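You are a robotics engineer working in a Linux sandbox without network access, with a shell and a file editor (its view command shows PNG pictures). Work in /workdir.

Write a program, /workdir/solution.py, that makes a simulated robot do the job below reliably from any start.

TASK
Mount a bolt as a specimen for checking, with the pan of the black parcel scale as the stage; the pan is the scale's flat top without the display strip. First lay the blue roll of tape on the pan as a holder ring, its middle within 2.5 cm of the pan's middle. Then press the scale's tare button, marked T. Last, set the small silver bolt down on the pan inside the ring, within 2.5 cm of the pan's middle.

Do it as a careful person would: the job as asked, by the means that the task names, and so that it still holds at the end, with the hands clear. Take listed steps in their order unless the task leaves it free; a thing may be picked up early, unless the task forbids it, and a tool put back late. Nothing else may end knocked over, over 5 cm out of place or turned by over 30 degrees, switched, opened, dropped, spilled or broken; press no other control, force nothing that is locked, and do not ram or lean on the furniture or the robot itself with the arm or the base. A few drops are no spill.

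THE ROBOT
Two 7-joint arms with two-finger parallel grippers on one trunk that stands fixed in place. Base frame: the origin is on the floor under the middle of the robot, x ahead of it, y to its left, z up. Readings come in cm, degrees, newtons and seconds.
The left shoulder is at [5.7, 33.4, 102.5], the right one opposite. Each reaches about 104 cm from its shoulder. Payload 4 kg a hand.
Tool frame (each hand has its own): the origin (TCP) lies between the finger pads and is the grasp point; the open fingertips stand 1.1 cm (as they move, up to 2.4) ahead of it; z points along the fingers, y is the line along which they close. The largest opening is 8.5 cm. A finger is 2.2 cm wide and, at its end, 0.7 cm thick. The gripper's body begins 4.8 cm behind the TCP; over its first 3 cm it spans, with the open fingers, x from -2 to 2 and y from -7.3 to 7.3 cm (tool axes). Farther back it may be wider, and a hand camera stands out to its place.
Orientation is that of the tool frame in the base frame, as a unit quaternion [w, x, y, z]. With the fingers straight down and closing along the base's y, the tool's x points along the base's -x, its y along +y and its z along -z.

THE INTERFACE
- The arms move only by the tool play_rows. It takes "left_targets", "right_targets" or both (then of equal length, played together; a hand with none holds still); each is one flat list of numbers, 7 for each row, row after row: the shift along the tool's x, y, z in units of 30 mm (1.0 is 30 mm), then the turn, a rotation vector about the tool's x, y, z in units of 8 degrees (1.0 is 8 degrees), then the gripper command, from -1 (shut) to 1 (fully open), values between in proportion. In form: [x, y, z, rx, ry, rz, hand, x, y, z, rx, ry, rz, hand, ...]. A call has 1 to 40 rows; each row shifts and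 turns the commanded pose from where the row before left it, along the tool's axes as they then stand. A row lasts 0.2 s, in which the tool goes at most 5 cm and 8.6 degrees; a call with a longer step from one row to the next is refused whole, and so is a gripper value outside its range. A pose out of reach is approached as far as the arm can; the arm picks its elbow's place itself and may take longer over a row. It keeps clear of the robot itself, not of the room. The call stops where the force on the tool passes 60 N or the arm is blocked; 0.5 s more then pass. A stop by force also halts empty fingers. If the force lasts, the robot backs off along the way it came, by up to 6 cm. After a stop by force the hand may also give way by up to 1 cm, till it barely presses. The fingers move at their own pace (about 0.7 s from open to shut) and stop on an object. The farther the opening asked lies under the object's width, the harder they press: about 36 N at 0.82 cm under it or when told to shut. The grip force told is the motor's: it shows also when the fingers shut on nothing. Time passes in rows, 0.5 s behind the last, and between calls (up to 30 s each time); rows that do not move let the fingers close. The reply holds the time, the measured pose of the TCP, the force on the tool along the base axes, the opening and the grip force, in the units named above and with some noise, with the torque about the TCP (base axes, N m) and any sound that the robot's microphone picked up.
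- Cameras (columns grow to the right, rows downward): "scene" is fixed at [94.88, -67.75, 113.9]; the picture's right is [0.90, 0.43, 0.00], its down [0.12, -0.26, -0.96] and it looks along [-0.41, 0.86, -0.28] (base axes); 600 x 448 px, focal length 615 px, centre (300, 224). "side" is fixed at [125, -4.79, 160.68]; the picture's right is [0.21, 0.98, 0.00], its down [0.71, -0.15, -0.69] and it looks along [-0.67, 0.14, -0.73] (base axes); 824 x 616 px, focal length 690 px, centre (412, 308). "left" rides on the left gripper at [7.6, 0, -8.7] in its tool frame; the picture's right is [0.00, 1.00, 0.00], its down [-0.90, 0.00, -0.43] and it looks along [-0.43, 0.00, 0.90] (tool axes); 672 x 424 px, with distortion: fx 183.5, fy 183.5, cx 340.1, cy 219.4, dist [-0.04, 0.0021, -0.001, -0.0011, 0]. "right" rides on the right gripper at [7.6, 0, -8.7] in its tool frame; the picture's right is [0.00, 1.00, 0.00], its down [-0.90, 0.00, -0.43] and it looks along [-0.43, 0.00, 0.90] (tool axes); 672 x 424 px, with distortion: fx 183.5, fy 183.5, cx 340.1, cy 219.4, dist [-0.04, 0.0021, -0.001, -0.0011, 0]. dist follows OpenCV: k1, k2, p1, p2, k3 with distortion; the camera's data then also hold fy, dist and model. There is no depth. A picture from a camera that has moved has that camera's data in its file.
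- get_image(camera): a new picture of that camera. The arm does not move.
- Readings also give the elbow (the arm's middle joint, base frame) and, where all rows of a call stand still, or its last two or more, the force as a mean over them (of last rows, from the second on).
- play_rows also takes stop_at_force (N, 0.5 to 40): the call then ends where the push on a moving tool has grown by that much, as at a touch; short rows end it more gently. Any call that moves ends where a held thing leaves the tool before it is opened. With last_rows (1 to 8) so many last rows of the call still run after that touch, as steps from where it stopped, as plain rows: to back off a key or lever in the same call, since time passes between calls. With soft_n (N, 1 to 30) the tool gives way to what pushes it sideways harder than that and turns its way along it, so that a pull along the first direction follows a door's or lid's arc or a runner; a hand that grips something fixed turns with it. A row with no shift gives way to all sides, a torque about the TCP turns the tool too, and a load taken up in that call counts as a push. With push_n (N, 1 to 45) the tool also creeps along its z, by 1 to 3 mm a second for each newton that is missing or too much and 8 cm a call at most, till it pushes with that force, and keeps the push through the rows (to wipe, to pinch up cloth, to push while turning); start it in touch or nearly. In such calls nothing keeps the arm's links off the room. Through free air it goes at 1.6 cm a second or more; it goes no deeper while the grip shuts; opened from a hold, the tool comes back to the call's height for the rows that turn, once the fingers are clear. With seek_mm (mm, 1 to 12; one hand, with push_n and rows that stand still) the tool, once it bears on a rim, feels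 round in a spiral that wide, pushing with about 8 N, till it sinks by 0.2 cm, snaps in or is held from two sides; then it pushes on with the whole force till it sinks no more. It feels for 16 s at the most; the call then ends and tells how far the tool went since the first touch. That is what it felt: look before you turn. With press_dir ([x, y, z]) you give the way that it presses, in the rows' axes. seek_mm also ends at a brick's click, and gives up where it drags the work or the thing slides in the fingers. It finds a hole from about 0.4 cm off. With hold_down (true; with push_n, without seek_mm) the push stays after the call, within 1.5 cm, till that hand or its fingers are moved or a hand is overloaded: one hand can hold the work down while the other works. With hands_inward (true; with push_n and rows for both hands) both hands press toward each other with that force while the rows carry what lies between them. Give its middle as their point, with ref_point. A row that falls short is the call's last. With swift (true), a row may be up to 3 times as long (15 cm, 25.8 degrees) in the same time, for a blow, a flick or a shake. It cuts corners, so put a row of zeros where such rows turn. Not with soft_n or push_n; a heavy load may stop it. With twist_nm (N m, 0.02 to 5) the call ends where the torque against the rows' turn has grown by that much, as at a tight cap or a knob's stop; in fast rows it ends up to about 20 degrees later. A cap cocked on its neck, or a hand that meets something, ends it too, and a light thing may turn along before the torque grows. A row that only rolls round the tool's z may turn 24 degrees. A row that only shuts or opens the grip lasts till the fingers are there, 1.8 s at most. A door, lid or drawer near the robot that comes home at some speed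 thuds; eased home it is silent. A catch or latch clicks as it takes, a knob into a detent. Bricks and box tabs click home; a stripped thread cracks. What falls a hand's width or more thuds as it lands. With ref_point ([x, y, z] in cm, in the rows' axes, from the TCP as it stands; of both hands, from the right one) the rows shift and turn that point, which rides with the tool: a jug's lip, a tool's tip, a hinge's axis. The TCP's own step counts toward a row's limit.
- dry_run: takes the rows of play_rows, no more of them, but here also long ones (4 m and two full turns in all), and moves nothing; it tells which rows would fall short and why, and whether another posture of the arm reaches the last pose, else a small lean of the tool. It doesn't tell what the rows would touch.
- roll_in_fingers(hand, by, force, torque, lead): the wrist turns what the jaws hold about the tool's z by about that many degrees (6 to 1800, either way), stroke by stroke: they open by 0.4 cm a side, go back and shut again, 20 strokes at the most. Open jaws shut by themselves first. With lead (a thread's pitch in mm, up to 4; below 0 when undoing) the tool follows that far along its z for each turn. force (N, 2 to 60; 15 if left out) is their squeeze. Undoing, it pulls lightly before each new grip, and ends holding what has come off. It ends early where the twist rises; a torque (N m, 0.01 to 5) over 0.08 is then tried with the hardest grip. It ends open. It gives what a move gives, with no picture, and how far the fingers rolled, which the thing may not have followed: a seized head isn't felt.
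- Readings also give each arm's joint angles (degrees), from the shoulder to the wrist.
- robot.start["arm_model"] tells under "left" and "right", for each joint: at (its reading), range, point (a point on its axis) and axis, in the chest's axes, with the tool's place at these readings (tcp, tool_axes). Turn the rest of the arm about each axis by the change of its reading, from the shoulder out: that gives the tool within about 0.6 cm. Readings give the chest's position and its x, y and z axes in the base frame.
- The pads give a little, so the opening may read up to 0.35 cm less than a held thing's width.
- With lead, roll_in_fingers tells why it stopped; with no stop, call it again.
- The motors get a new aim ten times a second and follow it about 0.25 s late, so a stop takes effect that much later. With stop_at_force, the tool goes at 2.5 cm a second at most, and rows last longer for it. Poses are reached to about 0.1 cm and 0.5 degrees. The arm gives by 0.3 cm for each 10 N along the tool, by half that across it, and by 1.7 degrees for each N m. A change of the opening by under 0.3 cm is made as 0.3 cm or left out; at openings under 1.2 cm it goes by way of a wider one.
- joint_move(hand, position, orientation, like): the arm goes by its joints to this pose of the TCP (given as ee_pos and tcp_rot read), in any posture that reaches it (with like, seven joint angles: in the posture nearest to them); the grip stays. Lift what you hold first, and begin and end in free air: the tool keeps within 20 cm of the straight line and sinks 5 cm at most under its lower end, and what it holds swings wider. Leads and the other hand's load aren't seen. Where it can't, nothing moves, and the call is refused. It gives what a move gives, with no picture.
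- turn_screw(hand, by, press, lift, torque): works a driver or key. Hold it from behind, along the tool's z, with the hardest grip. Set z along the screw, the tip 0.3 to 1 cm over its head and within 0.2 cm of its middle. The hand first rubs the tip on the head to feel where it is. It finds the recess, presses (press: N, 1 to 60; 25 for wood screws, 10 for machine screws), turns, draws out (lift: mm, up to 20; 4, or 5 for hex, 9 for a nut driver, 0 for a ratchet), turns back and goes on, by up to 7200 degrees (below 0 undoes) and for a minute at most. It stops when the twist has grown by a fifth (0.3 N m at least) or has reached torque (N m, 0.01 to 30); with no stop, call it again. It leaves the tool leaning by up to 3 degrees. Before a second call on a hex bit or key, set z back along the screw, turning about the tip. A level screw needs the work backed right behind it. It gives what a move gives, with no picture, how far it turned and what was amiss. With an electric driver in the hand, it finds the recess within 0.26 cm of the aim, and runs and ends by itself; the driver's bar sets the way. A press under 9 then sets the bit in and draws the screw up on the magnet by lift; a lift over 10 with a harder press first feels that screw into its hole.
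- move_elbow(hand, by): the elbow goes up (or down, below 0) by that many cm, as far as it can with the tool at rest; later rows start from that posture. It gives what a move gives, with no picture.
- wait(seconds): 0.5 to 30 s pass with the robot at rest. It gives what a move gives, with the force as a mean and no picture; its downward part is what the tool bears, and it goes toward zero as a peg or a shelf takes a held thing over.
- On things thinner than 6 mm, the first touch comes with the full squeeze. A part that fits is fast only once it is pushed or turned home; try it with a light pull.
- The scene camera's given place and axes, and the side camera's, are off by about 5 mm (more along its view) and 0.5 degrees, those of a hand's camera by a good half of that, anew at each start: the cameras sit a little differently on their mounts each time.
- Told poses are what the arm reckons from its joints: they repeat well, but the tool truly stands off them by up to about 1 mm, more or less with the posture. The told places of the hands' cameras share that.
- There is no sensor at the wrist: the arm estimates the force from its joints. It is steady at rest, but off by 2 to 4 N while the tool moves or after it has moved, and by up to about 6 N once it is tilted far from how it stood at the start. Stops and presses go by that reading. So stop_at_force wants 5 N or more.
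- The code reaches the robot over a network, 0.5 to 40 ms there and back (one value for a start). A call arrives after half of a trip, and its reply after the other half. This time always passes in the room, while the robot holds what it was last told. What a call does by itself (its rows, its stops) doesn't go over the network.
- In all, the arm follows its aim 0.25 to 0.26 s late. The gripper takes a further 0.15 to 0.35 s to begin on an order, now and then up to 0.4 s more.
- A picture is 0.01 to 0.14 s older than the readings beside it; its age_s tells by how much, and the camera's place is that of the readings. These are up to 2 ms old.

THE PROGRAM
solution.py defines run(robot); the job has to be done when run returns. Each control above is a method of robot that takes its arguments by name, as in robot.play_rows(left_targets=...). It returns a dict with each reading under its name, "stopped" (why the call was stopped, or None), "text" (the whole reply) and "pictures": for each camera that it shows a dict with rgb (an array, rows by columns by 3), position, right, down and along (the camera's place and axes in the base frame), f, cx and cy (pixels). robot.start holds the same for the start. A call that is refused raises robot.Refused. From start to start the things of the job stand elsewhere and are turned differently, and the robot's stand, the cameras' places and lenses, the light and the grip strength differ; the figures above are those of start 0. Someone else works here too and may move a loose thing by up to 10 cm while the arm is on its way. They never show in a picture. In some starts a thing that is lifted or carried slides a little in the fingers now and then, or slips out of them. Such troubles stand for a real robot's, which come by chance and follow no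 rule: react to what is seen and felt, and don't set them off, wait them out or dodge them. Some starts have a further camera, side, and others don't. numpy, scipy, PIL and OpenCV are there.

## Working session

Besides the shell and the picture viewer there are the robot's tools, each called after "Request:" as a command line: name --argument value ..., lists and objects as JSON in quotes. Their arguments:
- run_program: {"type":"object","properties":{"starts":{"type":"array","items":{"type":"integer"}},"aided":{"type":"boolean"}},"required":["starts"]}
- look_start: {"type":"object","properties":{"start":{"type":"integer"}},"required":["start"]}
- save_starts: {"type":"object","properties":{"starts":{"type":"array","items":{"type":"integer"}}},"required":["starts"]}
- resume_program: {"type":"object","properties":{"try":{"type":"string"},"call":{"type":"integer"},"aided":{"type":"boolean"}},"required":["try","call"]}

Start 0 reads:
time_s: 0.0
left_ee_pos: [31.87, 56.17, 107.92]
left_tcp_rot: [0.0, -0.001, 1.0, 0.0]
left_force: [0.0, 0.0, 0.0]
left_wrist_torque: [0.0, 0.0, 0.0]
left_grip_width: 8.52
left_grasp_force: 0.1
left_joint angles: [-34.6, 4.9, 8.3, 95.2, -0.7, 79.9, -137.1]
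left_elbow: [8.69, 35.49, 144.4]
right_ee_pos: [50.25, -20.73, 102.28]
right_tcp_rot: [0.001, 0.001, 1.0, 0.0]
right_force: [0.0, 0.0, 0.0]
right_wrist_torque: [0.0, 0.0, 0.0]
right_grip_width: 8.52
right_grasp_force: 0.0
right_joint angles: [-18.9, 32.6, -58.1, 82.2, 27.6, 80.2, 140.3]
right_elbow: [26.71, -40.99, 138.2]
chest position: [0.02, 0.02, 102.47]
chest axes: [[1.0, -0.0002, 0.0], [0.0002, 1.0, 0.0], [0.0, 0.0, 1.0]]
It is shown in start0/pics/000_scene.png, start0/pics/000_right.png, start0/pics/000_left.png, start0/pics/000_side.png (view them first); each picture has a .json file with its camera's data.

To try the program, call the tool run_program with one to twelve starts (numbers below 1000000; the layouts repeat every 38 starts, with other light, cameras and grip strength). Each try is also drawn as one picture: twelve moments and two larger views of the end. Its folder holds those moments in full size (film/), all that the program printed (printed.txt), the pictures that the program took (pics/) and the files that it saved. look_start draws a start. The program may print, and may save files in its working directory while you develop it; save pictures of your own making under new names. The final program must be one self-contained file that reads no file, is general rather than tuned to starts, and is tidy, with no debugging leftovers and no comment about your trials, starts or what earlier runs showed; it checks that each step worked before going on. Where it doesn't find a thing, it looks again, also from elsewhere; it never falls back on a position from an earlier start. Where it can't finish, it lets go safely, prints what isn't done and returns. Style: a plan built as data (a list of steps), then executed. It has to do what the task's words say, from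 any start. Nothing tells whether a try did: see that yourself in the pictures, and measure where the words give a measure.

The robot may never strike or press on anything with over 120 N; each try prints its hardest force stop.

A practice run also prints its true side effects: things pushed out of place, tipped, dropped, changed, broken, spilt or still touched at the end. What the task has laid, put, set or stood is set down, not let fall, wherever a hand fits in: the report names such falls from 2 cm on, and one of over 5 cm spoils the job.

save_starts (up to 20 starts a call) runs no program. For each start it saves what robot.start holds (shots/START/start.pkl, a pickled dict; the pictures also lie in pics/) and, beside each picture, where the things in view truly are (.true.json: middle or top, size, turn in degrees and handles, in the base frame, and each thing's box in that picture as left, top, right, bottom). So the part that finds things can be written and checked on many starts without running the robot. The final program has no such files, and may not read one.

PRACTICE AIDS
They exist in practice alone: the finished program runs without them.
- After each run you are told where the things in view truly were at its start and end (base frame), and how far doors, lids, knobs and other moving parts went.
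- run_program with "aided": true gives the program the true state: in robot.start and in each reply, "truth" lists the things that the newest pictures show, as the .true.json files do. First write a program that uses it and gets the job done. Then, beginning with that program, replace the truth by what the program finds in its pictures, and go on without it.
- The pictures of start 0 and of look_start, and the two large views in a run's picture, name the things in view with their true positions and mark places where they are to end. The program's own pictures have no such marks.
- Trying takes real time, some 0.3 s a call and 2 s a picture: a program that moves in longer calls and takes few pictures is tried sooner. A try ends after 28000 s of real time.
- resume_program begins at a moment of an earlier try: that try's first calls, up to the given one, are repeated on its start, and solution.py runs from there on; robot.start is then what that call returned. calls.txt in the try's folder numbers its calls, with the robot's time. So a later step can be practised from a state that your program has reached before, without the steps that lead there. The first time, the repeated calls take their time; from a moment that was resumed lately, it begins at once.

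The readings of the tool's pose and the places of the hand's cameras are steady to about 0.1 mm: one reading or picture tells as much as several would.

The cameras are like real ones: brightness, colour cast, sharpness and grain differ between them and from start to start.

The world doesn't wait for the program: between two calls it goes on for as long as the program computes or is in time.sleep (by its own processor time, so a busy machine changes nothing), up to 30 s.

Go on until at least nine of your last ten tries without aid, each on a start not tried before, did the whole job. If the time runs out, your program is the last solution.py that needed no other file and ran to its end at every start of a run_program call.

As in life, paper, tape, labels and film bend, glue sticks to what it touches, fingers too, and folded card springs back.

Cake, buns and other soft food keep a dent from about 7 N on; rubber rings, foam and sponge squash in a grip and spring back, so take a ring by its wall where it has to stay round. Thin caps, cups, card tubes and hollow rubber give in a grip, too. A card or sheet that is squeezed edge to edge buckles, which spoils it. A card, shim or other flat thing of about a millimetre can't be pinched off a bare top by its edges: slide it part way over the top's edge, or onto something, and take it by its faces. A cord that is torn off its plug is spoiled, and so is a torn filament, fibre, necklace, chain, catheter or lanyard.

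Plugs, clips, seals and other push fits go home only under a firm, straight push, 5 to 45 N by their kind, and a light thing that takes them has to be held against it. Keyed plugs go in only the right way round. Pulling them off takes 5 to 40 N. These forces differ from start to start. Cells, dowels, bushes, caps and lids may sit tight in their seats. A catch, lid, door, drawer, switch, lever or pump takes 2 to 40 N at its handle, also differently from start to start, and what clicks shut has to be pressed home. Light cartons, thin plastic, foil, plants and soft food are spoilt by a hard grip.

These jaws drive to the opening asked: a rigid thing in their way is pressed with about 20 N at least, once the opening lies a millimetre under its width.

```bash
cd /workdir; ls -laR . | head -50; cat start0/pics/*.json; nproc; free -g; python3 -c "import cv2, scipy, numpy; print(cv2.__version__, scipy.__version__, numpy.__version__)"; pip list 2>/dev/null
```

```text
.:
total 16
drwxr-xr-x  4 agent agent 4096 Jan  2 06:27 .
drwxr-xr-x 22 root  root  4096 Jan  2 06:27 ..
drwxr-xr-x  2 agent agent 4096 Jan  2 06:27 pics
drwxr-xr-x  3 agent agent 4096 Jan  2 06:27 start0

./pics:
total 8
drwxr-xr-x 2 agent agent 4096 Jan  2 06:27 .
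drwxr-xr-x 4 agent agent 4096 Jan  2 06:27 ..

./start0:
total 12
drwxr-xr-x 3 agent agent 4096 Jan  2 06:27 .
drwxr-xr-x 4 agent agent 4096 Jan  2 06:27 ..
drwxr-xr-x 2 agent agent 4096 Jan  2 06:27 pics

./start0/pics:
total 1832
drwxr-xr-x 2 agent agent   4096 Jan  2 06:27 .
drwxr-xr-x 3 agent agent   4096 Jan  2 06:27 ..
-rw-r--r-- 1 agent agent    270 Jan  1  1970 000_left.json
-rw-r--r-- 1 agent agent 330479 Jan  1  1970 000_left.png
-rw-r--r-- 1 agent agent    272 Jan  1  1970 000_right.json
-rw-r--r-- 1 agent agent 419985 Jan  1  1970 000_right.png
-rw-r--r-- 1 agent agent    194 Jan  1  1970 000_scene.json
-rw-r--r-- 1 agent agent 353452 Jan  1  1970 000_scene.png
-rw-r--r-- 1 agent agent    194 Jan  1  1970 000_side.json
-rw-r--r-- 1 agent agent 739898 Jan  1  1970 000_side.png
{"position": [24.3, 56.17, 116.66], "right": [-0.0012, 1.0, -0.0005], "down": [0.9029, 0.0013, 0.4299], "along": [0.4299, 0.0001, -0.9029], "f": 183.5, "cx": 340.1, "cy": 219.4, "fy": 183.5, "dist": [-0.04, 0.0021, -0.001, -0.0011, 0], "model": "radial", "age_s": 0.041}{"position": [42.66, -20.76, 110.95], "right": [0.0015, 1.0, -0.0003], "down": [0.9024, -0.0011, 0.4309], "along": [0.4309, -0.001, -0.9024], "f": 183.5, "cx": 340.1, "cy": 219.4, "fy": 183.5, "dist": [-0.04, 0.0021, -0.001, -0.0011, 0], "model": "radial", "age_s": 0.051}{"position": [94.88, -67.75, 113.9], "right": [0.9017, 0.4323, 0.0], "down": [0.1228, -0.2561, -0.9588], "along": [-0.4145, 0.8646, -0.284], "f": 615.4, "cx": 300.0, "cy": 224.0, "age_s": 0.038}{"position": [125.0, -4.79, 160.68], "right": [0.207, 0.9784, 0.0], "down": [0.7114, -0.1505, -0.6865], "along": [-0.6717, 0.1421, -0.7271], "f": 689.5, "cx": 412.0, "cy": 308.0, "age_s": 0.045}2
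               total        used        free      shared  buff/cache   available
Mem:               3           0           3           0           0           3
Swap:              0           0           0
4.12.0 1.16.1 2.3.5
```

View /workdir/start0/pics/000_scene.png

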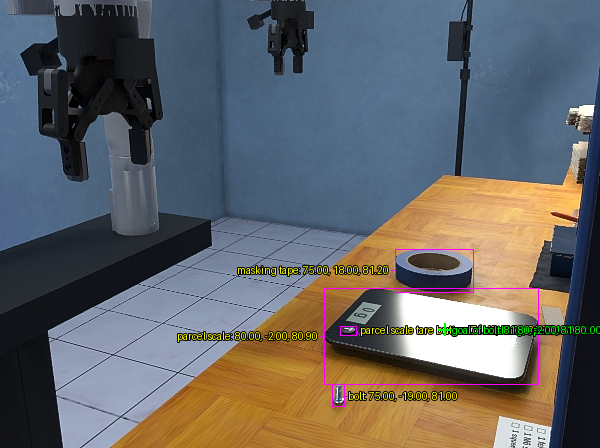

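View /workdir/start0/pics/000_side.png

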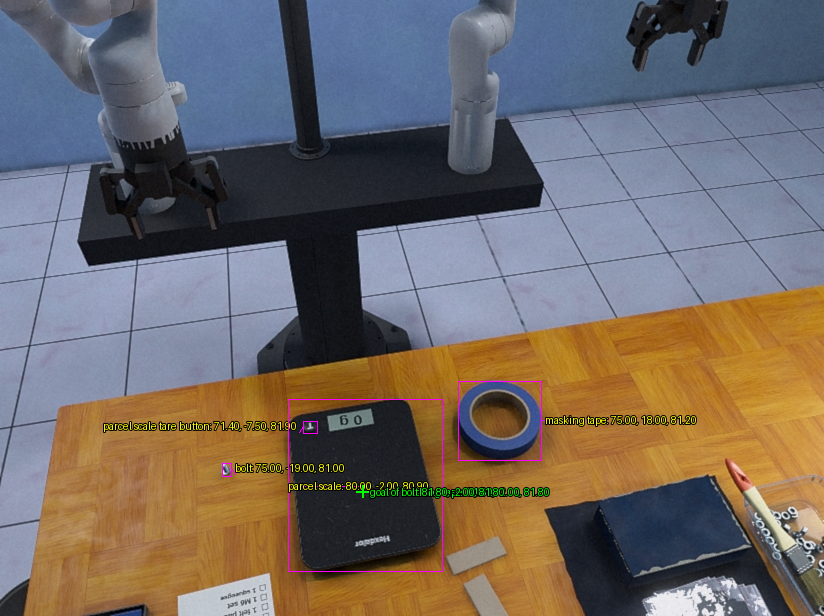

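View /workdir/start0/pics/000_right.png

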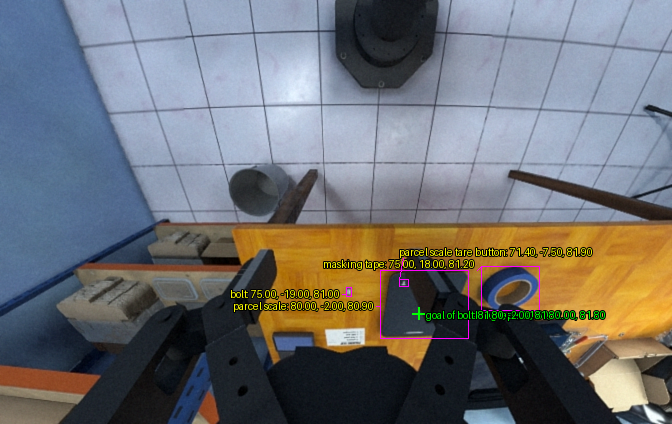

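View /workdir/start0/pics/000_left.png

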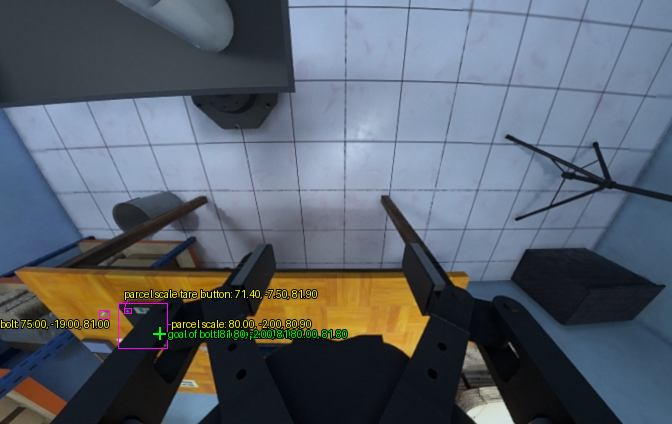

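Request:
save_starts --starts '[0,1,2,3,4,5,6,7,8,9,10,11,12,13,14,15,16,17,18,19]'

```text
shots/0: start.pkl, pics/000_scene.true.json, pics/000_right.true.json, pics/000_left.true.json, pics/000_side.true.json
shots/1: start.pkl, pics/000_scene.true.json, pics/000_right.true.json, pics/000_left.true.json, pics/000_side.true.json
shots/2: start.pkl, pics/000_scene.true.json, pics/000_right.true.json, pics/000_left.true.json, pics/000_side.true.json
shots/3: start.pkl, pics/000_scene.true.json, pics/000_right.true.json, pics/000_left.true.json, pics/000_side.true.json
shots/4: start.pkl, pics/000_scene.true.json, pics/000_right.true.json, pics/000_left.true.json, pics/000_side.true.json
shots/5: start.pkl, pics/000_scene.true.json, pics/000_right.true.json, pics/000_left.true.json, pics/000_side.true.json
shots/6: start.pkl, pics/000_scene.true.json, pics/000_right.true.json, pics/000_left.true.json, pics/000_side.true.json
shots/7: start.pkl, pics/000_scene.true.json, pics/000_right.true.json, pics/000_left.true.json, pics/000_side.true.json
shots/8: start.pkl, pics/000_scene.true.json, pics/000_right.true.json, pics/000_left.true.json, pics/000_side.true.json
shots/9: start.pkl, pics/000_scene.true.json, pics/000_right.true.json, pics/000_left.true.json, pics/000_side.true.json
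shots/10: start.pkl, pics/000_scene.true.json, pics/000_right.true.json, pics/000_left.true.json, pics/000_side.true.json
shots/11: start.pkl, pics/000_scene.true.json, pics/000_right.true.json, pics/000_left.true.json, pics/000_side.true.json
shots/12: start.pkl, pics/000_scene.true.json, pics/000_right.true.json, pics/000_left.true.json, pics/000_side.true.json
shots/13: start.pkl, pics/000_scene.true.json, pics/000_right.true.json, pics/000_left.true.json, pics/000_side.true.json
shots/14: start.pkl, pics/000_scene.true.json, pics/000_right.true.json, pics/000_left.true.json, pics/000_side.true.json
shots/15: start.pkl, pics/000_scene.true.json, pics/000_right.true.json, pics/000_left.true.json, pics/000_side.true.json
shots/16: start.pkl, pics/000_scene.true.json, pics/000_right.true.json, pics/000_left.true.json, pics/000_side.true.json
shots/17: start.pkl, pics/000_scene.true.json, pics/000_right.true.json, pics/000_left.true.json, pics/000_side.true.json
shots/18: start.pkl, pics/000_scene.true.json, pics/000_right.true.json, pics/000_left.true.json, pics/000_side.true.json
shots/19: start.pkl, pics/000_scene.true.json, pics/000_right.true.json, pics/000_left.true.json, pics/000_side.true.json
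```

Request:
save_starts --starts '[20,21,22,23,24,25,26,27,28,29,30,31,32,33,34,35,36,37]'

```text
shots/20: start.pkl, pics/000_scene.true.json, pics/000_right.true.json, pics/000_left.true.json, pics/000_side.true.json
shots/21: start.pkl, pics/000_scene.true.json, pics/000_right.true.json, pics/000_left.true.json, pics/000_side.true.json
shots/22: start.pkl, pics/000_scene.true.json, pics/000_right.true.json, pics/000_left.true.json, pics/000_side.true.json
shots/23: start.pkl, pics/000_scene.true.json, pics/000_right.true.json, pics/000_left.true.json, pics/000_side.true.json
shots/24: start.pkl, pics/000_scene.true.json, pics/000_right.true.json, pics/000_left.true.json, pics/000_side.true.json
shots/25: start.pkl, pics/000_scene.true.json, pics/000_right.true.json, pics/000_left.true.json, pics/000_side.true.json
shots/26: start.pkl, pics/000_scene.true.json, pics/000_right.true.json, pics/000_left.true.json, pics/000_side.true.json
shots/27: start.pkl, pics/000_scene.true.json, pics/000_right.true.json, pics/000_left.true.json, pics/000_side.true.json
shots/28: start.pkl, pics/000_scene.true.json, pics/000_right.true.json, pics/000_left.true.json, pics/000_side.true.json
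shots/29: start.pkl, pics/000_scene.true.json, pics/000_right.true.json, pics/000_left.true.json, pics/000_side.true.json
shots/30: start.pkl, pics/000_scene.true.json, pics/000_right.true.json, pics/000_left.true.json, pics/000_side.true.json
shots/31: start.pkl, pics/000_scene.true.json, pics/000_right.true.json, pics/000_left.true.json, pics/000_side.true.json
shots/32: start.pkl, pics/000_scene.true.json, pics/000_right.true.json, pics/000_left.true.json, pics/000_side.true.json
shots/33: start.pkl, pics/000_scene.true.json, pics/000_right.true.json, pics/000_left.true.json, pics/000_side.true.json
shots/34: start.pkl, pics/000_scene.true.json, pics/000_right.true.json, pics/000_left.true.json, pics/000_side.true.json
shots/35: start.pkl, pics/000_scene.true.json, pics/000_right.true.json, pics/000_left.true.json, pics/000_side.true.json
shots/36: start.pkl, pics/000_scene.true.json, pics/000_right.true.json, pics/000_left.true.json, pics/000_side.true.json
shots/37: start.pkl, pics/000_scene.true.json, pics/000_right.true.json, pics/000_left.true.json, pics/000_side.true.json
```

```bash
cd /workdir; ls shots/0 shots/0/pics; cat shots/0/pics/000_side.true.json; echo; cat shots/1/pics/000_side.true.json; echo; python3 -c "
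import pickle
d=pickle.load(open('shots/0/start.pkl','rb'))
for k,v in d.items():
    if k=='pictures':
        for c,p in v.items(): print(c,{a:(b if a!='rgb' else b.shape) for a,b in p.items()})
    else: print(repr(k),v)
"
```

```text
shots/0:
pics
start.pkl

shots/0/pics:
000_left.json
000_left.png
000_left.true.json
000_right.json
000_right.png
000_right.true.json
000_scene.json
000_scene.png
000_scene.true.json
000_side.json
000_side.png
000_side.true.json
{"time_s": 0.0, "things": [{"name": "masking tape", "centre": [75.0, 18.0, 81.2], "size": [11.2, 11.2, 2.5], "yaw": -90.0, "tilt": 0, "foot_top_z": [80.0, 82.5], "box": [458, 381, 541, 460]}, {"name": "parcel scale pan", "top": [81.8, -2.0, 81.8], "size": [14.6, 14.0], "yaw": -90.0}, {"name": "parcel scale tare button", "centre": [71.4, -7.5, 81.9], "handles": [[71.4, -7.5, 82.1]], "moves": "slides", "axis": [0.0, 0.0, -1.0], "now": -0.0, "shut_open": [0.0, 0.2], "box": [303, 421, 317, 433]}, {"name": "bolt", "centre": [75.0, -19.0, 81.0], "size": [1.2, 1.0, 2.0], "yaw": -90.0, "tilt": 0, "foot_top_z": [80.0, 82.0], "box": [222, 463, 231, 476]}, {"name": "parcel scale", "centre": [80.0, -2.0, 80.9], "size": [17.0, 22.0, 1.8], "yaw": -90.0, "tilt": 0, "foot_top_z": [80.0, 81.8], "box": [288, 399, 442, 571]}]}
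{"time_s": 0.0, "things": [{"name": "masking tape", "centre": [70.0, 28.0, 81.2], "size": [11.2, 11.2, 2.5], "yaw": -90.0, "tilt": 0, "foot_top_z": [80.0, 82.5], "box": [555, 275, 646, 352]}, {"name": "parcel scale pan", "top": [76.8, 8.0, 81.8], "size": [14.6, 14.0], "yaw": -90.0}, {"name": "parcel scale tare button", "centre": [66.4, 2.5, 81.9], "handles": [[66.4, 2.5, 82.1]], "moves": "slides", "axis": [0.0, 0.0, -1.0], "now": -0.0, "shut_open": [0.0, 0.2], "box": [484, 440, 500, 454]}, {"name": "bolt", "centre": [70.0, -9.0, 81.0], "size": [1.2, 1.0, 2.0], "yaw": -90.0, "tilt": 0, "foot_top_z": [80.0, 82.0], "box": [469, 546, 481, 561]}]}
'stopped' None
'text' time_s: 0.0
left_ee_pos: [31.87, 56.17, 107.92]
left_tcp_rot: [0.0, -0.001, 1.0, 0.0]
left_force: [0.0, 0.0, 0.0]
left_wrist_torque: [0.0, 0.0, 0.0]
left_grip_width: 8.52
left_grasp_force: 0.1
left_joint angles: [-34.6, 4.9, 8.3, 95.2, -0.7, 79.9, -137.1]
left_elbow: [8.69, 35.49, 144.4]
right_ee_pos: [50.25, -20.73, 102.28]
right_tcp_rot: [0.001, 0.001, 1.0, 0.0]
right_force: [0.0, 0.0, 0.0]
right_wrist_torque: [0.0, 0.0, 0.0]
right_grip_width: 8.52
right_grasp_force: 0.0
right_joint angles: [-18.9, 32.6, -58.1, 82.2, 27.6, 80.2, 140.3]
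right_elbow: [26.71, -40.99, 138.2]
chest position: [0.02, 0.02, 102.47]
chest axes: [[1.0, -0.0002, 0.0], [0.0002, 1.0, 0.0], [0.0, 0.0, 1.0]]
'time_s' 0.0
'left_ee_pos' [31.87, 56.17, 107.92]
'left_tcp_rot' [0.0, -0.001, 1.0, 0.0]
'left_force' [0.0, 0.0, 0.0]
'left_wrist_torque' [0.0, 0.0, 0.0]
'left_grip_width' 8.52
'left_grasp_force' 0.1
'left_joint angles' [-34.6, 4.9, 8.3, 95.2, -0.7, 79.9, -137.1]
'left_elbow' [8.69, 35.49, 144.4]
'right_ee_pos' [50.25, -20.73, 102.28]
'right_tcp_rot' [0.001, 0.001, 1.0, 0.0]
'right_force' [0.0, 0.0, 0.0]
'right_wrist_torque' [0.0, 0.0, 0.0]
'right_grip_width' 8.52
'right_grasp_force' 0.0
'right_joint angles' [-18.9, 32.6, -58.1, 82.2, 27.6, 80.2, 140.3]
'right_elbow' [26.71, -40.99, 138.2]
'chest position' [0.02, 0.02, 102.47]
'chest axes' [[1.0, -0.0002, 0.0], [0.0002, 1.0, 0.0], [0.0, 0.0, 1.0]]
scene {'position': array([ 94.88, -67.75, 113.9 ]), 'right': array([0.9017, 0.4323, 0.    ]), 'down': array([ 0.1228, -0.2561, -0.9588]), 'along': array([-0.4145,  0.8646, -0.284 ]), 'f': 615.4, 'cx': 300.0, 'cy': 224.0, 'age_s': 0.038, 'rgb': (448, 600, 3)}
right {'position': array([ 42.66, -20.76, 110.95]), 'right': array([ 1.5e-03,  1.0e+00, -3.0e-04]), 'down': array([ 0.9024, -0.0011,  0.4309]), 'along': array([ 0.4309, -0.001 , -0.9024]), 'f': 183.5, 'cx': 340.1, 'cy': 219.4, 'fy': 183.5, 'dist': array([-0.04  ,  0.0021, -0.001 , -0.0011,  0.    ]), 'model': 'radial', 'age_s': 0.051, 'rgb': (424, 672, 3)}
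left {'position': array([ 24.3 ,  56.17, 116.66]), 'right': array([-1.2e-03,  1.0e+00, -5.0e-04]), 'down': array([0.9029, 0.0013, 0.4299]), 'along': array([ 4.299e-01,  1.000e-04, -9.029e-01]), 'f': 183.5, 'cx': 340.1, 'cy': 219.4, 'fy': 183.5, 'dist': array([-0.04  ,  0.0021, -0.001 , -0.0011,  0.    ]), 'model': 'radial', 'age_s': 0.041, 'rgb': (424, 672, 3)}
side {'position': array([125.  ,  -4.79, 160.68]), 'right': array([0.207 , 0.9784, 0.    ]), 'down': array([ 0.7114, -0.1505, -0.6865]), 'along': array([-0.6717,  0.1421, -0.7271]), 'f': 689.5, 'cx': 412.0, 'cy': 308.0, 'age_s': 0.045, 'rgb': (616, 824, 3)}
'arm_model' {'left': {'at': [-34.56, 4.92, 8.31, 95.21, -0.71, 79.9, -137.14], 'range': [[-175.0, 175.0], [-126.0, 126.0], [-175.0, 175.0], [2.0, 145.0], [-175.0, 175.0], [-117.0, 117.0], [-175.0, 175.0]], 'point': [[6.0, 33.0, -12.84], [5.7, 33.44, 0.0], [6.82, 34.99, 20.96], [8.74, 35.55, 41.91], [24.19, 49.06, 38.26], [31.83, 56.16, 36.41], [31.85, 56.16, 19.66]], 'axis': [[0.0, 0.0, -1.0], [-0.5673, 0.8235, 0.0], [0.0706, 0.0486, 0.9963], [-0.6799, 0.7332, 0.0124], [0.7205, 0.671, -0.1749], [-0.6815, 0.7318, 0.0002], [0.0002, 0.0005, -1.0]], 'slides': [False, False, False, False, False, False, False], 'tcp': [31.85, 56.16, 5.46], 'tool_axes': [[-1.0, -0.0019, -0.0003], [-0.0019, 1.0, 0.0005], [0.0002, 0.0005, -1.0]]}, 'right': {'at': [-18.93, 32.56, -58.08, 82.25, 27.62, 80.23, 140.31], 'range': [[-175.0, 175.0], [-126.0, 126.0], [-175.0, 175.0], [2.0, 145.0], [-175.0, 175.0], [-117.0, 117.0], [-175.0, 175.0]], 'point': [[6.0, -33.0, -12.84], [5.83, -33.51, 0.0], [16.33, -37.78, 17.73], [26.72, -40.99, 35.75], [42.22, -27.42, 32.54], [50.25, -20.74, 30.75], [50.26, -20.72, 14.01]], 'axis': [[0.0, 0.0, 1.0], [0.3243, 0.9459, 0.0], [-0.5091, 0.1746, -0.8428],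 [-0.5052, 0.7322, 0.4568], [-0.7591, -0.6288, 0.1683], [-0.6379, 0.7701, -0.0003], [-0.0012, -0.0007, 1.0]], 'slides': [False, False, False, False, False, False, False], 'tcp': [50.28, -20.71, -0.2], 'tool_axes': [[-1.0, 0.0009, -0.0012], [0.0008, 1.0, 0.0007], [0.0012, 0.0007, -1.0]]}}
```

```bash
cd /workdir; cat > summ.py <<'E'
import pickle, json, glob, numpy as np,sys
for s in range(38):
    d=pickle.load(open(f'shots/{s}/start.pkl','rb'))
    T={}
    vis={}
    for c in ['scene','side','left','right']:
        try: j=json.load(open(f'shots/{s}/pics/000_{c}.true.json'))
        except: continue
        vis[c]=''.join(sorted({'masking tape':'T','bolt':'B','parcel scale':'S','parcel scale tare button':'b'}.get(t['name'],'') for t in j['things']))
        for t in j['things']: T[t['name']]=t
    def f(n):
        t=T.get(n)
        if not t: return None
        return (t.get('centre',t.get('top')),t.get('yaw'),t.get('size'),t.get('tilt'))
    print(s,vis, list(d['pictures']), [k for k in T if k not in('masking tape','bolt','parcel scale','parcel scale tare button','parcel scale pan')])
    print('   tape',f('masking tape'),'bolt',f('bolt'));print('   scale',f('parcel scale'),'btn',f('parcel scale tare button')[0],'pan',f('parcel scale pan'))
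    print('   L',d['left_ee_pos'],'R',d['right_ee_pos'],d['chest position'],'scene',d['pictures']['scene']['position'],'side',d['pictures'].get('side',{}).get('position'))
E
python3 summ.py
```

```text
0 {'scene': 'BSTb', 'side': 'BSTb', 'left': 'BSTb', 'right': 'BSTb'} ['scene', 'right', 'left', 'side'] []
   tape ([75.0, 18.0, 81.2], -90.0, [11.2, 11.2, 2.5], 0) bolt ([75.0, -19.0, 81.0], -90.0, [1.2, 1.0, 2.0], 0)
   scale ([80.0, -2.0, 80.9], -90.0, [17.0, 22.0, 1.8], 0) btn [71.4, -7.5, 81.9] pan ([81.8, -2.0, 81.8], -90.0, [14.6, 14.0], None)
   L [31.87, 56.17, 107.92] R [50.25, -20.73, 102.28] [0.02, 0.02, 102.47] scene [ 94.88 -67.75 113.9 ] side [125.    -4.79 160.68]
1 {'scene': 'BTb', 'side': 'BTb', 'left': 'BTb', 'right': 'BTb'} ['scene', 'right', 'left', 'side'] []
   tape ([70.0, 28.0, 81.2], -90.0, [11.2, 11.2, 2.5], 0) bolt ([70.0, -9.0, 81.0], -90.0, [1.2, 1.0, 2.0], 0)
   scale None btn [66.4, 2.5, 81.9] pan ([76.8, 8.0, 81.8], -90.0, [14.6, 14.0], None)
   L [44.87, 30.72, 109.07] R [42.8, -16.87, 108.17] [-0.01, -0.02, 102.48] scene [114.25  64.87 115.4 ] side [ 80.03 -41.44 155.15]
2 {'scene': 'BSTb', 'side': 'BSTb', 'left': 'BSTb', 'right': 'BSTb'} ['scene', 'right', 'left', 'side'] []
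   tape ([75.0, 18.0, 81.2], -90.0, [11.2, 11.2, 2.5], 0) bolt ([75.0, -19.0, 81.0], -90.0, [1.2, 1.0, 2.0], 0)
   scale ([80.0, -2.0, 80.9], -90.0, [17.0, 22.0, 1.8], 0) btn [71.4, -7.5, 81.9] pan ([81.8, -2.0, 81.8], -90.0, [14.6, 14.0], None)
   L [49.49, 22.48, 105.19] R [48.84, -23.86, 104.95] [-0.01, 0.01, 102.48] scene [ 81.19 -72.98 113.47] side [ 98.8  -32.68 157.78]
3 {'scene': 'BSTb', 'side': 'BSTb', 'left': 'BSTb', 'right': 'BSTb'} ['scene', 'right', 'left', 'side'] ['cardboard offcut']
   tape ([70.0, 18.0, 81.2], -90.0, [11.2, 11.2, 2.5], 0) bolt ([70.0, -19.0, 81.0], -90.0, [1.2, 1.0, 2.0], 0)
   scale ([75.0, -2.0, 80.9], -90.0, [17.0, 22.0, 1.8], 0) btn [66.4, -7.5, 81.9] pan ([76.8, -2.0, 81.8], -90.0, [14.6, 14.0], None)
   L [51.83, 16.3, 102.42] R [48.34, -24.92, 106.13] [-0.01, 0.01, 102.48] scene [105.03  56.6  117.83] side [ 82.12 -52.77 145.93]
4 {'scene': 'BSTb', 'side': 'BSTb', 'left': 'BSTb', 'right': 'BSTb'} ['scene', 'right', 'left', 'side'] ['navy box lid', 'packing slip', 'cardboard offcut', 'navy box', 'ink pad']
   tape ([60.0, 13.0, 81.2], -90.0, [11.2, 11.2, 2.5], 0) bolt ([60.0, -24.0, 81.0], -90.0, [1.2, 1.0, 2.0], 0)
   scale ([65.0, -7.0, 80.9], -90.0, [17.0, 22.0, 1.8], 0) btn [56.4, -12.5, 81.9] pan ([66.8, -7.0, 81.8], -90.0, [14.6, 14.0], None)
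   L [51.09, 18.49, 104.89] R [47.29, -26.84, 102.59] [0.02, -0.01, 102.48] scene [109.98  38.81 112.71] side [106.74 -36.69 134.11]
5 {'scene': 'BSTb', 'side': 'BSTb', 'left': 'BSTb', 'right': 'BSTb'} ['scene', 'right', 'left', 'side'] ['cardboard offcut', 'navy box lid']
   tape ([65.0, 23.0, 81.2], -90.0, [11.2, 11.2, 2.5], 0) bolt ([65.0, -14.0, 81.0], -90.0, [1.2, 1.0, 2.0], 0)
   scale ([70.0, 3.0, 80.9], -90.0, [17.0, 22.0, 1.8], 0) btn [61.4, -2.5, 81.9] pan ([71.8, 3.0, 81.8], -90.0, [14.6, 14.0], None)
   L [48.12, 25.07, 104.32] R [41.98, -18.9, 107.88] [-0.03, 0.01, 102.5] scene [ 94.78  64.36 123.75] side [100.52 -25.83 150.21]
6 {'scene': 'BSTb', 'side': 'BSTb', 'left': 'BSTb', 'right': 'BSTb'} ['scene', 'right', 'left', 'side'] ['cardboard offcut', 'navy box lid']
   tape ([65.0, 23.0, 81.2], -90.0, [11.2, 11.2, 2.5], 0) bolt ([65.0, -14.0, 81.0], -90.0, [1.2, 1.0, 2.0], 0)
   scale ([70.0, 3.0, 80.9], -90.0, [17.0, 22.0, 1.8], 0) btn [61.4, -2.5, 81.9] pan ([71.8, 3.0, 81.8], -90.0, [14.6, 14.0], None)
   L [49.23, 23.05, 106.49] R [42.8, -17.03, 106.85] [-0.02, 0.0, 102.47] scene [ 99.84  59.82 123.65] side [ 95.4  -34.4  145.49]
7 {'scene': 'BSTb', 'side': 'BSTb', 'left': 'BSTb', 'right': 'BSTb'} ['scene', 'right', 'left', 'side'] ['packing slip', 'ink pad', 'marker pen']
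   tape ([60.0, 18.0, 81.2], -90.0, [11.2, 11.2, 2.5], 0) bolt ([60.0, -19.0, 81.0], -90.0, [1.2, 1.0, 2.0], 0)
   scale ([65.0, -2.0, 80.9], -90.0, [17.0, 22.0, 1.8], 0) btn [56.4, -7.5, 81.9] pan ([66.8, -2.0, 81.8], -90.0, [14.6, 14.0], None)
   L [43.56, 14.74, 111.05] R [50.7, -19.55, 102.4] [0.01, 0.0, 102.49] scene [ 30.1   70.26 109.64] side [100.01  31.41 143.75]
8 {'scene': 'BSTb', 'side': 'BSTb', 'left': 'BSTb', 'right': 'BSTb'} ['scene', 'right', 'left', 'side'] ['packing slip']
   tape ([65.0, 13.0, 81.2], -90.0, [11.2, 11.2, 2.5], 0) bolt ([65.0, -24.0, 81.0], -90.0, [1.2, 1.0, 2.0], 0)
   scale ([70.0, -7.0, 80.9], -90.0, [17.0, 22.0, 1.8], 0) btn [61.4, -12.5, 81.9] pan ([71.8, -7.0, 81.8], -90.0, [14.6, 14.0], None)
   L [44.48, 11.69, 108.26] R [48.57, -24.38, 106.97] [0.01, 0.0, 102.5] scene [ 89.58  60.96 110.39] side [108.41 -14.11 147.58]
9 {'scene': 'BSTb', 'side': 'BSTb', 'left': 'BSTb', 'right': 'BSTb'} ['scene', 'right', 'left', 'side'] ['cardboard offcut', 'navy box lid', 'packing slip', 'navy box']
   tape ([65.0, 18.0, 81.2], -90.0, [11.2, 11.2, 2.5], 0) bolt ([65.0, -19.0, 81.0], -90.0, [1.2, 1.0, 2.0], 0)
   scale ([70.0, -2.0, 80.9], -90.0, [17.0, 22.0, 1.8], 0) btn [61.4, -7.5, 81.9] pan ([71.8, -2.0, 81.8], -90.0, [14.6, 14.0], None)
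   L [50.87, 19.26, 102.23] R [49.55, -22.33, 105.07] [-0.01, 0.0, 102.48] scene [ 78.92 -66.78 111.86] side [ 80.77  44.36 149.31]
10 {'scene': 'BTb', 'side': 'BTb', 'left': 'BTb', 'right': 'BTb'} ['scene', 'right', 'left', 'side'] []
   tape ([70.0, 23.0, 81.2], -90.0, [11.2, 11.2, 2.5], 0) bolt ([70.0, -14.0, 81.0], -90.0, [1.2, 1.0, 2.0], 0)
   scale None btn [66.4, -2.5, 81.9] pan ([76.8, 3.0, 81.8], -90.0, [14.6, 14.0], None)
   L [47.03, 27.23, 109.47] R [43.98, -13.34, 109.63] [-0.0, 0.02, 102.48] scene [113.87  55.7  121.54] side [ 99.59 -47.76 132.38]
11 {'scene': 'BSTb', 'side': 'BSTb', 'left': 'BSTb', 'right': 'BSTb'} ['scene', 'right', 'left', 'side'] ['packing slip']
   tape ([70.0, 13.0, 81.2], -90.0, [11.2, 11.2, 2.5], 0) bolt ([70.0, -24.0, 81.0], -90.0, [1.2, 1.0, 2.0], 0)
   scale ([75.0, -7.0, 80.9], -90.0, [17.0, 22.0, 1.8], 0) btn [66.4, -12.5, 81.9] pan ([76.8, -7.0, 81.8], -90.0, [14.6, 14.0], None)
   L [33.75, 54.17, 107.15] R [49.91, -21.6, 102.46] [0.0, -0.02, 102.49] scene [ 73.89 -71.31 126.76] side [111.78 100.   175.21]
12 {'scene': 'BSTb', 'side': 'BSTb', 'left': 'BSTb', 'right': 'BSTb'} ['scene', 'right', 'left', 'side'] []
   tape ([70.0, 18.0, 81.2], -90.0, [11.2, 11.2, 2.5], 0) bolt ([70.0, -19.0, 81.0], -90.0, [1.2, 1.0, 2.0], 0)
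   scale ([75.0, -2.0, 80.9], -90.0, [17.0, 22.0, 1.8], 0) btn [66.4, -7.5, 81.9] pan ([76.8, -2.0, 81.8], -90.0, [14.6, 14.0], None)
   L [32.17, 56.05, 105.06] R [47.61, -26.27, 103.43] [-0.0, 0.0, 102.5] scene [ 64.04 -76.94 115.48] side [106.41 -32.12 161.96]
13 {'scene': 'BSTb', 'side': 'BSTb', 'left': 'BSTb', 'right': 'BSTb'} ['scene', 'right', 'left', 'side'] ['packing slip', 'ink pad']
   tape ([65.0, 18.0, 81.2], -90.0, [11.2, 11.2, 2.5], 0) bolt ([65.0, -19.0, 81.0], -90.0, [1.2, 1.0, 2.0], 0)
   scale ([70.0, -2.0, 80.9], -90.0, [17.0, 22.0, 1.8], 0) btn [61.4, -7.5, 81.9] pan ([71.8, -2.0, 81.8], -90.0, [14.6, 14.0], None)
   L [43.54, 14.73, 110.03] R [48.71, -24.15, 103.26] [-0.01, 0.0, 102.48] scene [ 97.08  59.81 107.86] side [108.47 -23.8  143.03]
14 {'scene': 'BSTb', 'side': 'BSTb', 'left': 'BSTb', 'right': 'BSTb'} ['scene', 'right', 'left', 'side'] []
   tape ([65.0, 18.0, 81.2], -90.0, [11.2, 11.2, 2.5], 0) bolt ([65.0, -19.0, 81.0], -90.0, [1.2, 1.0, 2.0], 0)
   scale ([70.0, -2.0, 80.9], -90.0, [17.0, 22.0, 1.8], 0) btn [61.4, -7.5, 81.9] pan ([71.8, -2.0, 81.8], -90.0, [14.6, 14.0], None)
   L [43.88, 13.63, 108.41] R [41.96, -18.84, 107.08] [0.0, -0.01, 102.49] scene [ 25.53  64.53 116.77] side [108.91   4.79 148.6 ]
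15 {'scene': 'BSTb', 'side': 'BSTb', 'left': 'BSTb', 'right': 'BSTb'} ['scene', 'right', 'left', 'side'] ['packing slip', 'ink pad', 'cardboard offcut', 'marker pen', 'navy box lid', 'navy box']
   tape ([60.0, 28.0, 81.2], -90.0, [11.2, 11.2, 2.5], 0) bolt ([60.0, -9.0, 81.0], -90.0, [1.2, 1.0, 2.0], 0)
   scale ([65.0, 8.0, 80.9], -90.0, [17.0, 22.0, 1.8], 0) btn [56.4, 2.5, 81.9] pan ([66.8, 8.0, 81.8], -90.0, [14.6, 14.0], None)
   L [49.0, 23.53, 105.36] R [52.41, -14.31, 103.09] [0.01, -0.01, 102.47] scene [108.46  51.94 121.42] side [ 44.72  68.42 141.28]
16 {'scene': 'BSTb', 'side': 'BSTb', 'left': 'BSTb', 'right': 'BSTb'} ['scene', 'right', 'left', 'side'] ['cardboard offcut']
   tape ([70.0, 18.0, 81.2], -90.0, [11.2, 11.2, 2.5], 0) bolt ([70.0, -19.0, 81.0], -90.0, [1.2, 1.0, 2.0], 0)
   scale ([75.0, -2.0, 80.9], -90.0, [17.0, 22.0, 1.8], 0) btn [66.4, -7.5, 81.9] pan ([76.8, -2.0, 81.8], -90.0, [14.6, 14.0], None)
   L [52.43, 14.3, 101.6] R [47.33, -26.8, 107.68] [0.03, 0.02, 102.5] scene [101.33  56.9  126.13] side [112.09 -40.58 139.29]
17 {'scene': 'BSTb', 'side': 'BSTb', 'left': 'BSTb', 'right': 'BSTb'} ['scene', 'right', 'left', 'side'] []
   tape ([75.0, 8.0, 81.2], -90.0, [11.2, 11.2, 2.5], 0) bolt ([75.0, -29.0, 81.0], -90.0, [1.2, 1.0, 2.0], 0)
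   scale ([80.0, -12.0, 80.9], -90.0, [17.0, 22.0, 1.8], 0) btn [71.4, -17.5, 81.9] pan ([81.8, -12.0, 81.8], -90.0, [14.6, 14.0], None)
   L [52.31, 14.76, 103.67] R [47.5, -26.49, 104.45] [0.01, 0.01, 102.47] scene [ 79.78 -77.09 116.86] side [108.59 -26.95 154.56]
18 {'scene': 'BTb', 'side': 'BTb', 'left': 'BTb', 'right': 'BTb'} ['scene', 'right', 'left', 'side'] []
   tape ([75.0, 23.0, 81.2], -90.0, [11.2, 11.2, 2.5], 0) bolt ([75.0, -14.0, 81.0], -90.0, [1.2, 1.0, 2.0], 0)
   scale None btn [71.4, -2.5, 81.9] pan ([81.8, 3.0, 81.8], -90.0, [14.6, 14.0], None)
   L [47.26, 26.8, 102.0] R [42.6, -17.48, 106.22] [-0.01, 0.01, 102.48] scene [117.69 -50.64 114.59] side [113.04 -43.13 187.71]
19 {'scene': 'BSTb', 'side': 'BSTb', 'left': 'BSTb', 'right': 'BSTb'} ['scene', 'right', 'left', 'side'] ['packing slip', 'ink pad', 'cardboard offcut']
   tape ([65.0, 28.0, 81.2], -90.0, [11.2, 11.2, 2.5], 0) bolt ([65.0, -9.0, 81.0], -90.0, [1.2, 1.0, 2.0], 0)
   scale ([70.0, 8.0, 80.9], -90.0, [17.0, 22.0, 1.8], 0) btn [61.4, 2.5, 81.9] pan ([71.8, 8.0, 81.8], -90.0, [14.6, 14.0], None)
   L [48.26, 25.01, 108.01] R [51.32, -18.05, 102.32] [0.0, -0.02, 102.48] scene [ 85.22  72.34 120.31] side [ 76.3  -76.68 163.03]
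20 {'scene': 'BSTb', 'side': 'BSTb', 'left': 'BSTb', 'right': 'BSTb'} ['scene', 'right', 'left', 'side'] []
   tape ([75.0, 18.0, 81.2], -90.0, [11.2, 11.2, 2.5], 0) bolt ([75.0, -19.0, 81.0], -90.0, [1.2, 1.0, 2.0], 0)
   scale ([80.0, -2.0, 80.9], -90.0, [17.0, 22.0, 1.8], 0) btn [71.4, -7.5, 81.9] pan ([81.8, -2.0, 81.8], -90.0, [14.6, 14.0], None)
   L [49.9, 21.48, 103.77] R [42.73, -17.01, 106.17] [-0.01, -0.0, 102.47] scene [117.98  55.22 111.39] side [113.65 -16.55 152.62]
21 {'scene': 'BSTb', 'side': 'BSTb', 'left': 'BSTb', 'right': 'BSTb'} ['scene', 'right', 'left', 'side'] []
   tape ([65.0, 8.0, 81.2], -90.0, [11.2, 11.2, 2.5], 0) bolt ([65.0, -29.0, 81.0], -90.0, [1.2, 1.0, 2.0], 0)
   scale ([70.0, -12.0, 80.9], -90.0, [17.0, 22.0, 1.8], 0) btn [61.4, -17.5, 81.9] pan ([71.8, -12.0, 81.8], -90.0, [14.6, 14.0], None)
   L [44.81, 10.38, 110.44] R [44.73, -30.84, 108.14] [0.01, 0.02, 102.49] scene [ 70.92 -75.37 125.97] side [106.96  27.05 139.03]
22 {'scene': 'BTb', 'side': 'BTb', 'left': 'BTb', 'right': 'BTb'} ['scene', 'right', 'left', 'side'] []
   tape ([80.0, 28.0, 81.2], -90.0, [11.2, 11.2, 2.5], 0) bolt ([80.0, -9.0, 81.0], -90.0, [1.2, 1.0, 2.0], 0)
   scale None btn [76.4, 2.5, 81.9] pan ([86.8, 8.0, 81.8], -90.0, [14.6, 14.0], None)
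   L [39.65, 23.29, 110.38] R [42.74, -16.97, 107.35] [0.02, -0.01, 102.49] scene [108.46  75.65 114.02] side [118.77 -15.22 154.18]
23 {'scene': 'BSTb', 'side': 'BSTb', 'left': 'BSTb', 'right': 'BSTb'} ['scene', 'right', 'left', 'side'] ['packing slip', 'ink pad', 'navy box lid']
   tape ([65.0, 28.0, 81.2], -90.0, [11.2, 11.2, 2.5], 0) bolt ([65.0, -9.0, 81.0], -90.0, [1.2, 1.0, 2.0], 0)
   scale ([70.0, 8.0, 80.9], -90.0, [17.0, 22.0, 1.8], 0) btn [61.4, 2.5, 81.9] pan ([71.8, 8.0, 81.8], -90.0, [14.6, 14.0], None)
   L [49.19, 34.18, 108.82] R [50.58, -20.02, 103.64] [-0.0, 0.0, 102.46] scene [118.18  48.66 114.63] side [100.02 -21.54 152.27]
24 {'scene': 'BSTb', 'side': 'BSTb', 'left': 'BSTb', 'right': 'BSTb'} ['scene', 'right', 'left', 'side'] ['cardboard offcut', 'navy box lid', 'navy box', 'small zip bag', 'uppermost zip bag']
   tape ([60.0, 13.0, 81.2], -90.0, [11.2, 11.2, 2.5], 0) bolt ([60.0, -24.0, 81.0], -90.0, [1.2, 1.0, 2.0], 0)
   scale ([65.0, -7.0, 80.9], -90.0, [17.0, 22.0, 1.8], 0) btn [56.4, -12.5, 81.9] pan ([66.8, -7.0, 81.8], -90.0, [14.6, 14.0], None)
   L [52.73, 13.03, 100.58] R [44.32, -31.44, 109.87] [-0.01, -0.0, 102.49] scene [  72.33 -113.18  114.84] side [101.77 -37.21 144.31]
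25 {'scene': 'BSTb', 'side': 'BSTb', 'left': 'BSTb', 'right': 'BSTb'} ['scene', 'right', 'left', 'side'] ['cardboard offcut', 'navy box lid', 'navy box']
   tape ([60.0, 28.0, 81.2], -90.0, [11.2, 11.2, 2.5], 0) bolt ([60.0, -9.0, 81.0], -90.0, [1.2, 1.0, 2.0], 0)
   scale ([65.0, 8.0, 80.9], -90.0, [17.0, 22.0, 1.8], 0) btn [56.4, 2.5, 81.9] pan ([66.8, 8.0, 81.8], -90.0, [14.6, 14.0], None)
   L [49.46, 22.54, 103.58] R [44.24, -12.6, 109.27] [-0.01, -0.01, 102.46] scene [ 24.84 -55.55 118.24] side [ 94.89  43.62 148.81]
26 {'scene': 'BSTb', 'side': 'BSTb', 'left': 'BSTb', 'right': 'BSTb'} ['scene', 'right', 'left', 'side'] ['packing slip', 'ink pad', 'cardboard offcut']
   tape ([65.0, 28.0, 81.2], -90.0, [11.2, 11.2, 2.5], 0) bolt ([65.0, -9.0, 81.0], -90.0, [1.2, 1.0, 2.0], 0)
   scale ([70.0, 8.0, 80.9], -90.0, [17.0, 22.0, 1.8], 0) btn [61.4, 2.5, 81.9] pan ([71.8, 8.0, 81.8], -90.0, [14.6, 14.0], None)
   L [48.38, 24.79, 106.7] R [51.05, -18.73, 100.37] [-0.01, -0.02, 102.49] scene [110.47 -37.01 124.36] side [106.68  44.43 138.6 ]
27 {'scene': 'BSTb', 'side': 'BSTb', 'left': 'BSTb', 'right': 'BSTb'} ['scene', 'right', 'left', 'side'] ['cardboard offcut', 'navy box lid', 'packing slip', 'ink pad', 'navy box', 'marker pen', 'small zip bag']
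   tape ([60.0, 13.0, 81.2], -90.0, [11.2, 11.2, 2.5], 0) bolt ([60.0, -24.0, 81.0], -90.0, [1.2, 1.0, 2.0], 0)
   scale ([65.0, -7.0, 80.9], -90.0, [17.0, 22.0, 1.8], 0) btn [56.4, -12.5, 81.9] pan ([66.8, -7.0, 81.8], -90.0, [14.6, 14.0], None)
   L [53.22, 10.9, 101.11] R [51.48, -35.77, 102.87] [0.0, 0.01, 102.49] scene [103.35  40.87 126.09] side [  7.76 -56.76 135.88]
28 {'scene': 'BSTb', 'side': 'BSTb', 'left': 'BSTb', 'right': 'BSTb'} ['scene', 'right', 'left', 'side'] ['packing slip', 'ink pad']
   tape ([65.0, 28.0, 81.2], -90.0, [11.2, 11.2, 2.5], 0) bolt ([65.0, -9.0, 81.0], -90.0, [1.2, 1.0, 2.0], 0)
   scale ([70.0, 8.0, 80.9], -90.0, [17.0, 22.0, 1.8], 0) btn [61.4, 2.5, 81.9] pan ([71.8, 8.0, 81.8], -90.0, [14.6, 14.0], None)
   L [45.75, 29.32, 108.59] R [51.79, -16.45, 104.3] [0.02, 0.01, 102.48] scene [107.87 -36.01 126.3 ] side [101.42  50.12 138.41]
29 {'scene': 'BSTb', 'side': 'BSTb', 'left': 'BSTb', 'right': 'BSTb'} ['scene', 'right', 'left', 'side'] []
   tape ([75.0, 13.0, 81.2], -90.0, [11.2, 11.2, 2.5], 0) bolt ([75.0, -24.0, 81.0], -90.0, [1.2, 1.0, 2.0], 0)
   scale ([80.0, -7.0, 80.9], -90.0, [17.0, 22.0, 1.8], 0) btn [71.4, -12.5, 81.9] pan ([81.8, -7.0, 81.8], -90.0, [14.6, 14.0], None)
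   L [33.56, 54.37, 107.81] R [47.13, -27.12, 100.39] [-0.0, -0.01, 102.49] scene [-23.9  -82.43 118.37] side [ 56.93 -56.1  161.17]
30 {'scene': 'BSTb', 'side': 'BSTb', 'left': 'BSTb', 'right': 'BSTb'} ['scene', 'right', 'left', 'side'] ['cardboard offcut']
   tape ([70.0, 28.0, 81.2], -90.0, [11.2, 11.2, 2.5], 0) bolt ([70.0, -9.0, 81.0], -90.0, [1.2, 1.0, 2.0], 0)
   scale ([75.0, 8.0, 80.9], -90.0, [17.0, 22.0, 1.8], 0) btn [66.4, 2.5, 81.9] pan ([76.8, 8.0, 81.8], -90.0, [14.6, 14.0], None)
   L [49.56, 22.19, 104.26] R [44.77, -10.84, 108.36] [0.0, -0.01, 102.47] scene [117.73  54.57 123.62] side [110.67 -30.64 136.89]
31 {'scene': 'BSTb', 'side': 'BSTb', 'left': 'BSTb', 'right': 'BSTb'} ['scene', 'right', 'left', 'side'] []
   tape ([70.0, 13.0, 81.2], -90.0, [11.2, 11.2, 2.5], 0) bolt ([70.0, -24.0, 81.0], -90.0, [1.2, 1.0, 2.0], 0)
   scale ([75.0, -7.0, 80.9], -90.0, [17.0, 22.0, 1.8], 0) btn [66.4, -12.5, 81.9] pan ([76.8, -7.0, 81.8], -90.0, [14.6, 14.0], None)
   L [44.59, 11.11, 108.61] R [48.36, -24.86, 103.16] [-0.02, -0.0, 102.49] scene [ 25.14  55.36 118.07] side [104.5   39.15 138.46]
32 {'scene': 'BSTb', 'side': 'BSTb', 'left': 'BSTb', 'right': 'BSTb'} ['scene', 'right', 'left', 'side'] []
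   tape ([80.0, 18.0, 81.2], -90.0, [11.2, 11.2, 2.5], 0) bolt ([80.0, -19.0, 81.0], -90.0, [1.2, 1.0, 2.0], 0)
   scale ([85.0, -2.0, 80.9], -90.0, [17.0, 22.0, 1.8], 0) btn [76.4, -7.5, 81.9] pan ([86.8, -2.0, 81.8], -90.0, [14.6, 14.0], None)
   L [41.47, 19.86, 108.9] R [50.68, -19.56, 102.82] [-0.01, 0.01, 102.48] scene [ 63.25  77.58 117.86] side [124.22  32.97 141.57]
33 {'scene': 'BTb', 'side': 'BTb', 'left': 'BTb', 'right': 'BTb'} ['scene', 'right', 'left', 'side'] []
   tape ([80.0, 13.0, 81.2], -90.0, [11.2, 11.2, 2.5], 0) bolt ([80.0, -24.0, 81.0], -90.0, [1.2, 1.0, 2.0], 0)
   scale None btn [76.4, -12.5, 81.9] pan ([86.8, -7.0, 81.8], -90.0, [14.6, 14.0], None)
   L [50.36, 20.53, 103.4] R [48.52, -24.36, 103.1] [-0.0, 0.01, 102.47] scene [ 96.39  65.81 123.07] side [ 74.2  -60.03 147.26]
34 {'scene': 'BSTb', 'side': 'BSTb', 'left': 'BSTb', 'right': 'BSTb'} ['scene', 'right', 'left', 'side'] []
   tape ([70.0, 23.0, 81.2], -90.0, [11.2, 11.2, 2.5], 0) bolt ([70.0, -14.0, 81.0], -90.0, [1.2, 1.0, 2.0], 0)
   scale ([75.0, 3.0, 80.9], -90.0, [17.0, 22.0, 1.8], 0) btn [66.4, -2.5, 81.9] pan ([76.8, 3.0, 81.8], -90.0, [14.6, 14.0], None)
   L [49.92, 21.49, 104.66] R [44.19, -12.64, 110.31] [-0.01, -0.0, 102.47] scene [ 45.61 -64.92 108.84] side [ 79.35  66.45 138.56]
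35 {'scene': 'BSTb', 'side': 'BSTb', 'left': 'BSTb', 'right': 'BSTb'} ['scene', 'right', 'left', 'side'] ['packing slip', 'ink pad', 'cardboard offcut']
   tape ([65.0, 28.0, 81.2], -90.0, [11.2, 11.2, 2.5], 0) bolt ([65.0, -9.0, 81.0], -90.0, [1.2, 1.0, 2.0], 0)
   scale ([70.0, 8.0, 80.9], -90.0, [17.0, 22.0, 1.8], 0) btn [61.4, 2.5, 81.9] pan ([71.8, 8.0, 81.8], -90.0, [14.6, 14.0], None)
   L [47.5, 26.4, 105.57] R [52.1, -15.46, 103.74] [0.0, 0.01, 102.49] scene [114.3   47.53 123.72] side [ 76.06 -48.43 138.81]
36 {'scene': 'BSTb', 'side': 'BSTb', 'left': 'BSTb', 'right': 'BSTb'} ['scene', 'right', 'left', 'side'] ['packing slip', 'navy box lid', 'cardboard offcut', 'navy box', 'ink pad']
   tape ([65.0, 18.0, 81.2], -90.0, [11.2, 11.2, 2.5], 0) bolt ([65.0, -19.0, 81.0], -90.0, [1.2, 1.0, 2.0], 0)
   scale ([70.0, -2.0, 80.9], -90.0, [17.0, 22.0, 1.8], 0) btn [61.4, -7.5, 81.9] pan ([71.8, -2.0, 81.8], -90.0, [14.6, 14.0], None)
   L [49.39, 22.66, 102.38] R [49.85, -21.63, 103.19] [0.01, 0.01, 102.47] scene [ 48.96 -70.15 107.32] side [102.12  10.98 152.87]
37 {'scene': 'BTb', 'side': 'BTb', 'left': 'BTb', 'right': 'BTb'} ['scene', 'right', 'left', 'side'] []
   tape ([75.0, 23.0, 81.2], -90.0, [11.2, 11.2, 2.5], 0) bolt ([75.0, -14.0, 81.0], -90.0, [1.2, 1.0, 2.0], 0)
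   scale None btn [71.4, -2.5, 81.9] pan ([81.8, 3.0, 81.8], -90.0, [14.6, 14.0], None)
   L [39.08, 66.56, 101.68] R [43.37, -15.21, 105.35] [0.01, -0.0, 102.47] scene [121.86 -39.5  128.33] side [ 44.54  17.74 186.95]
```

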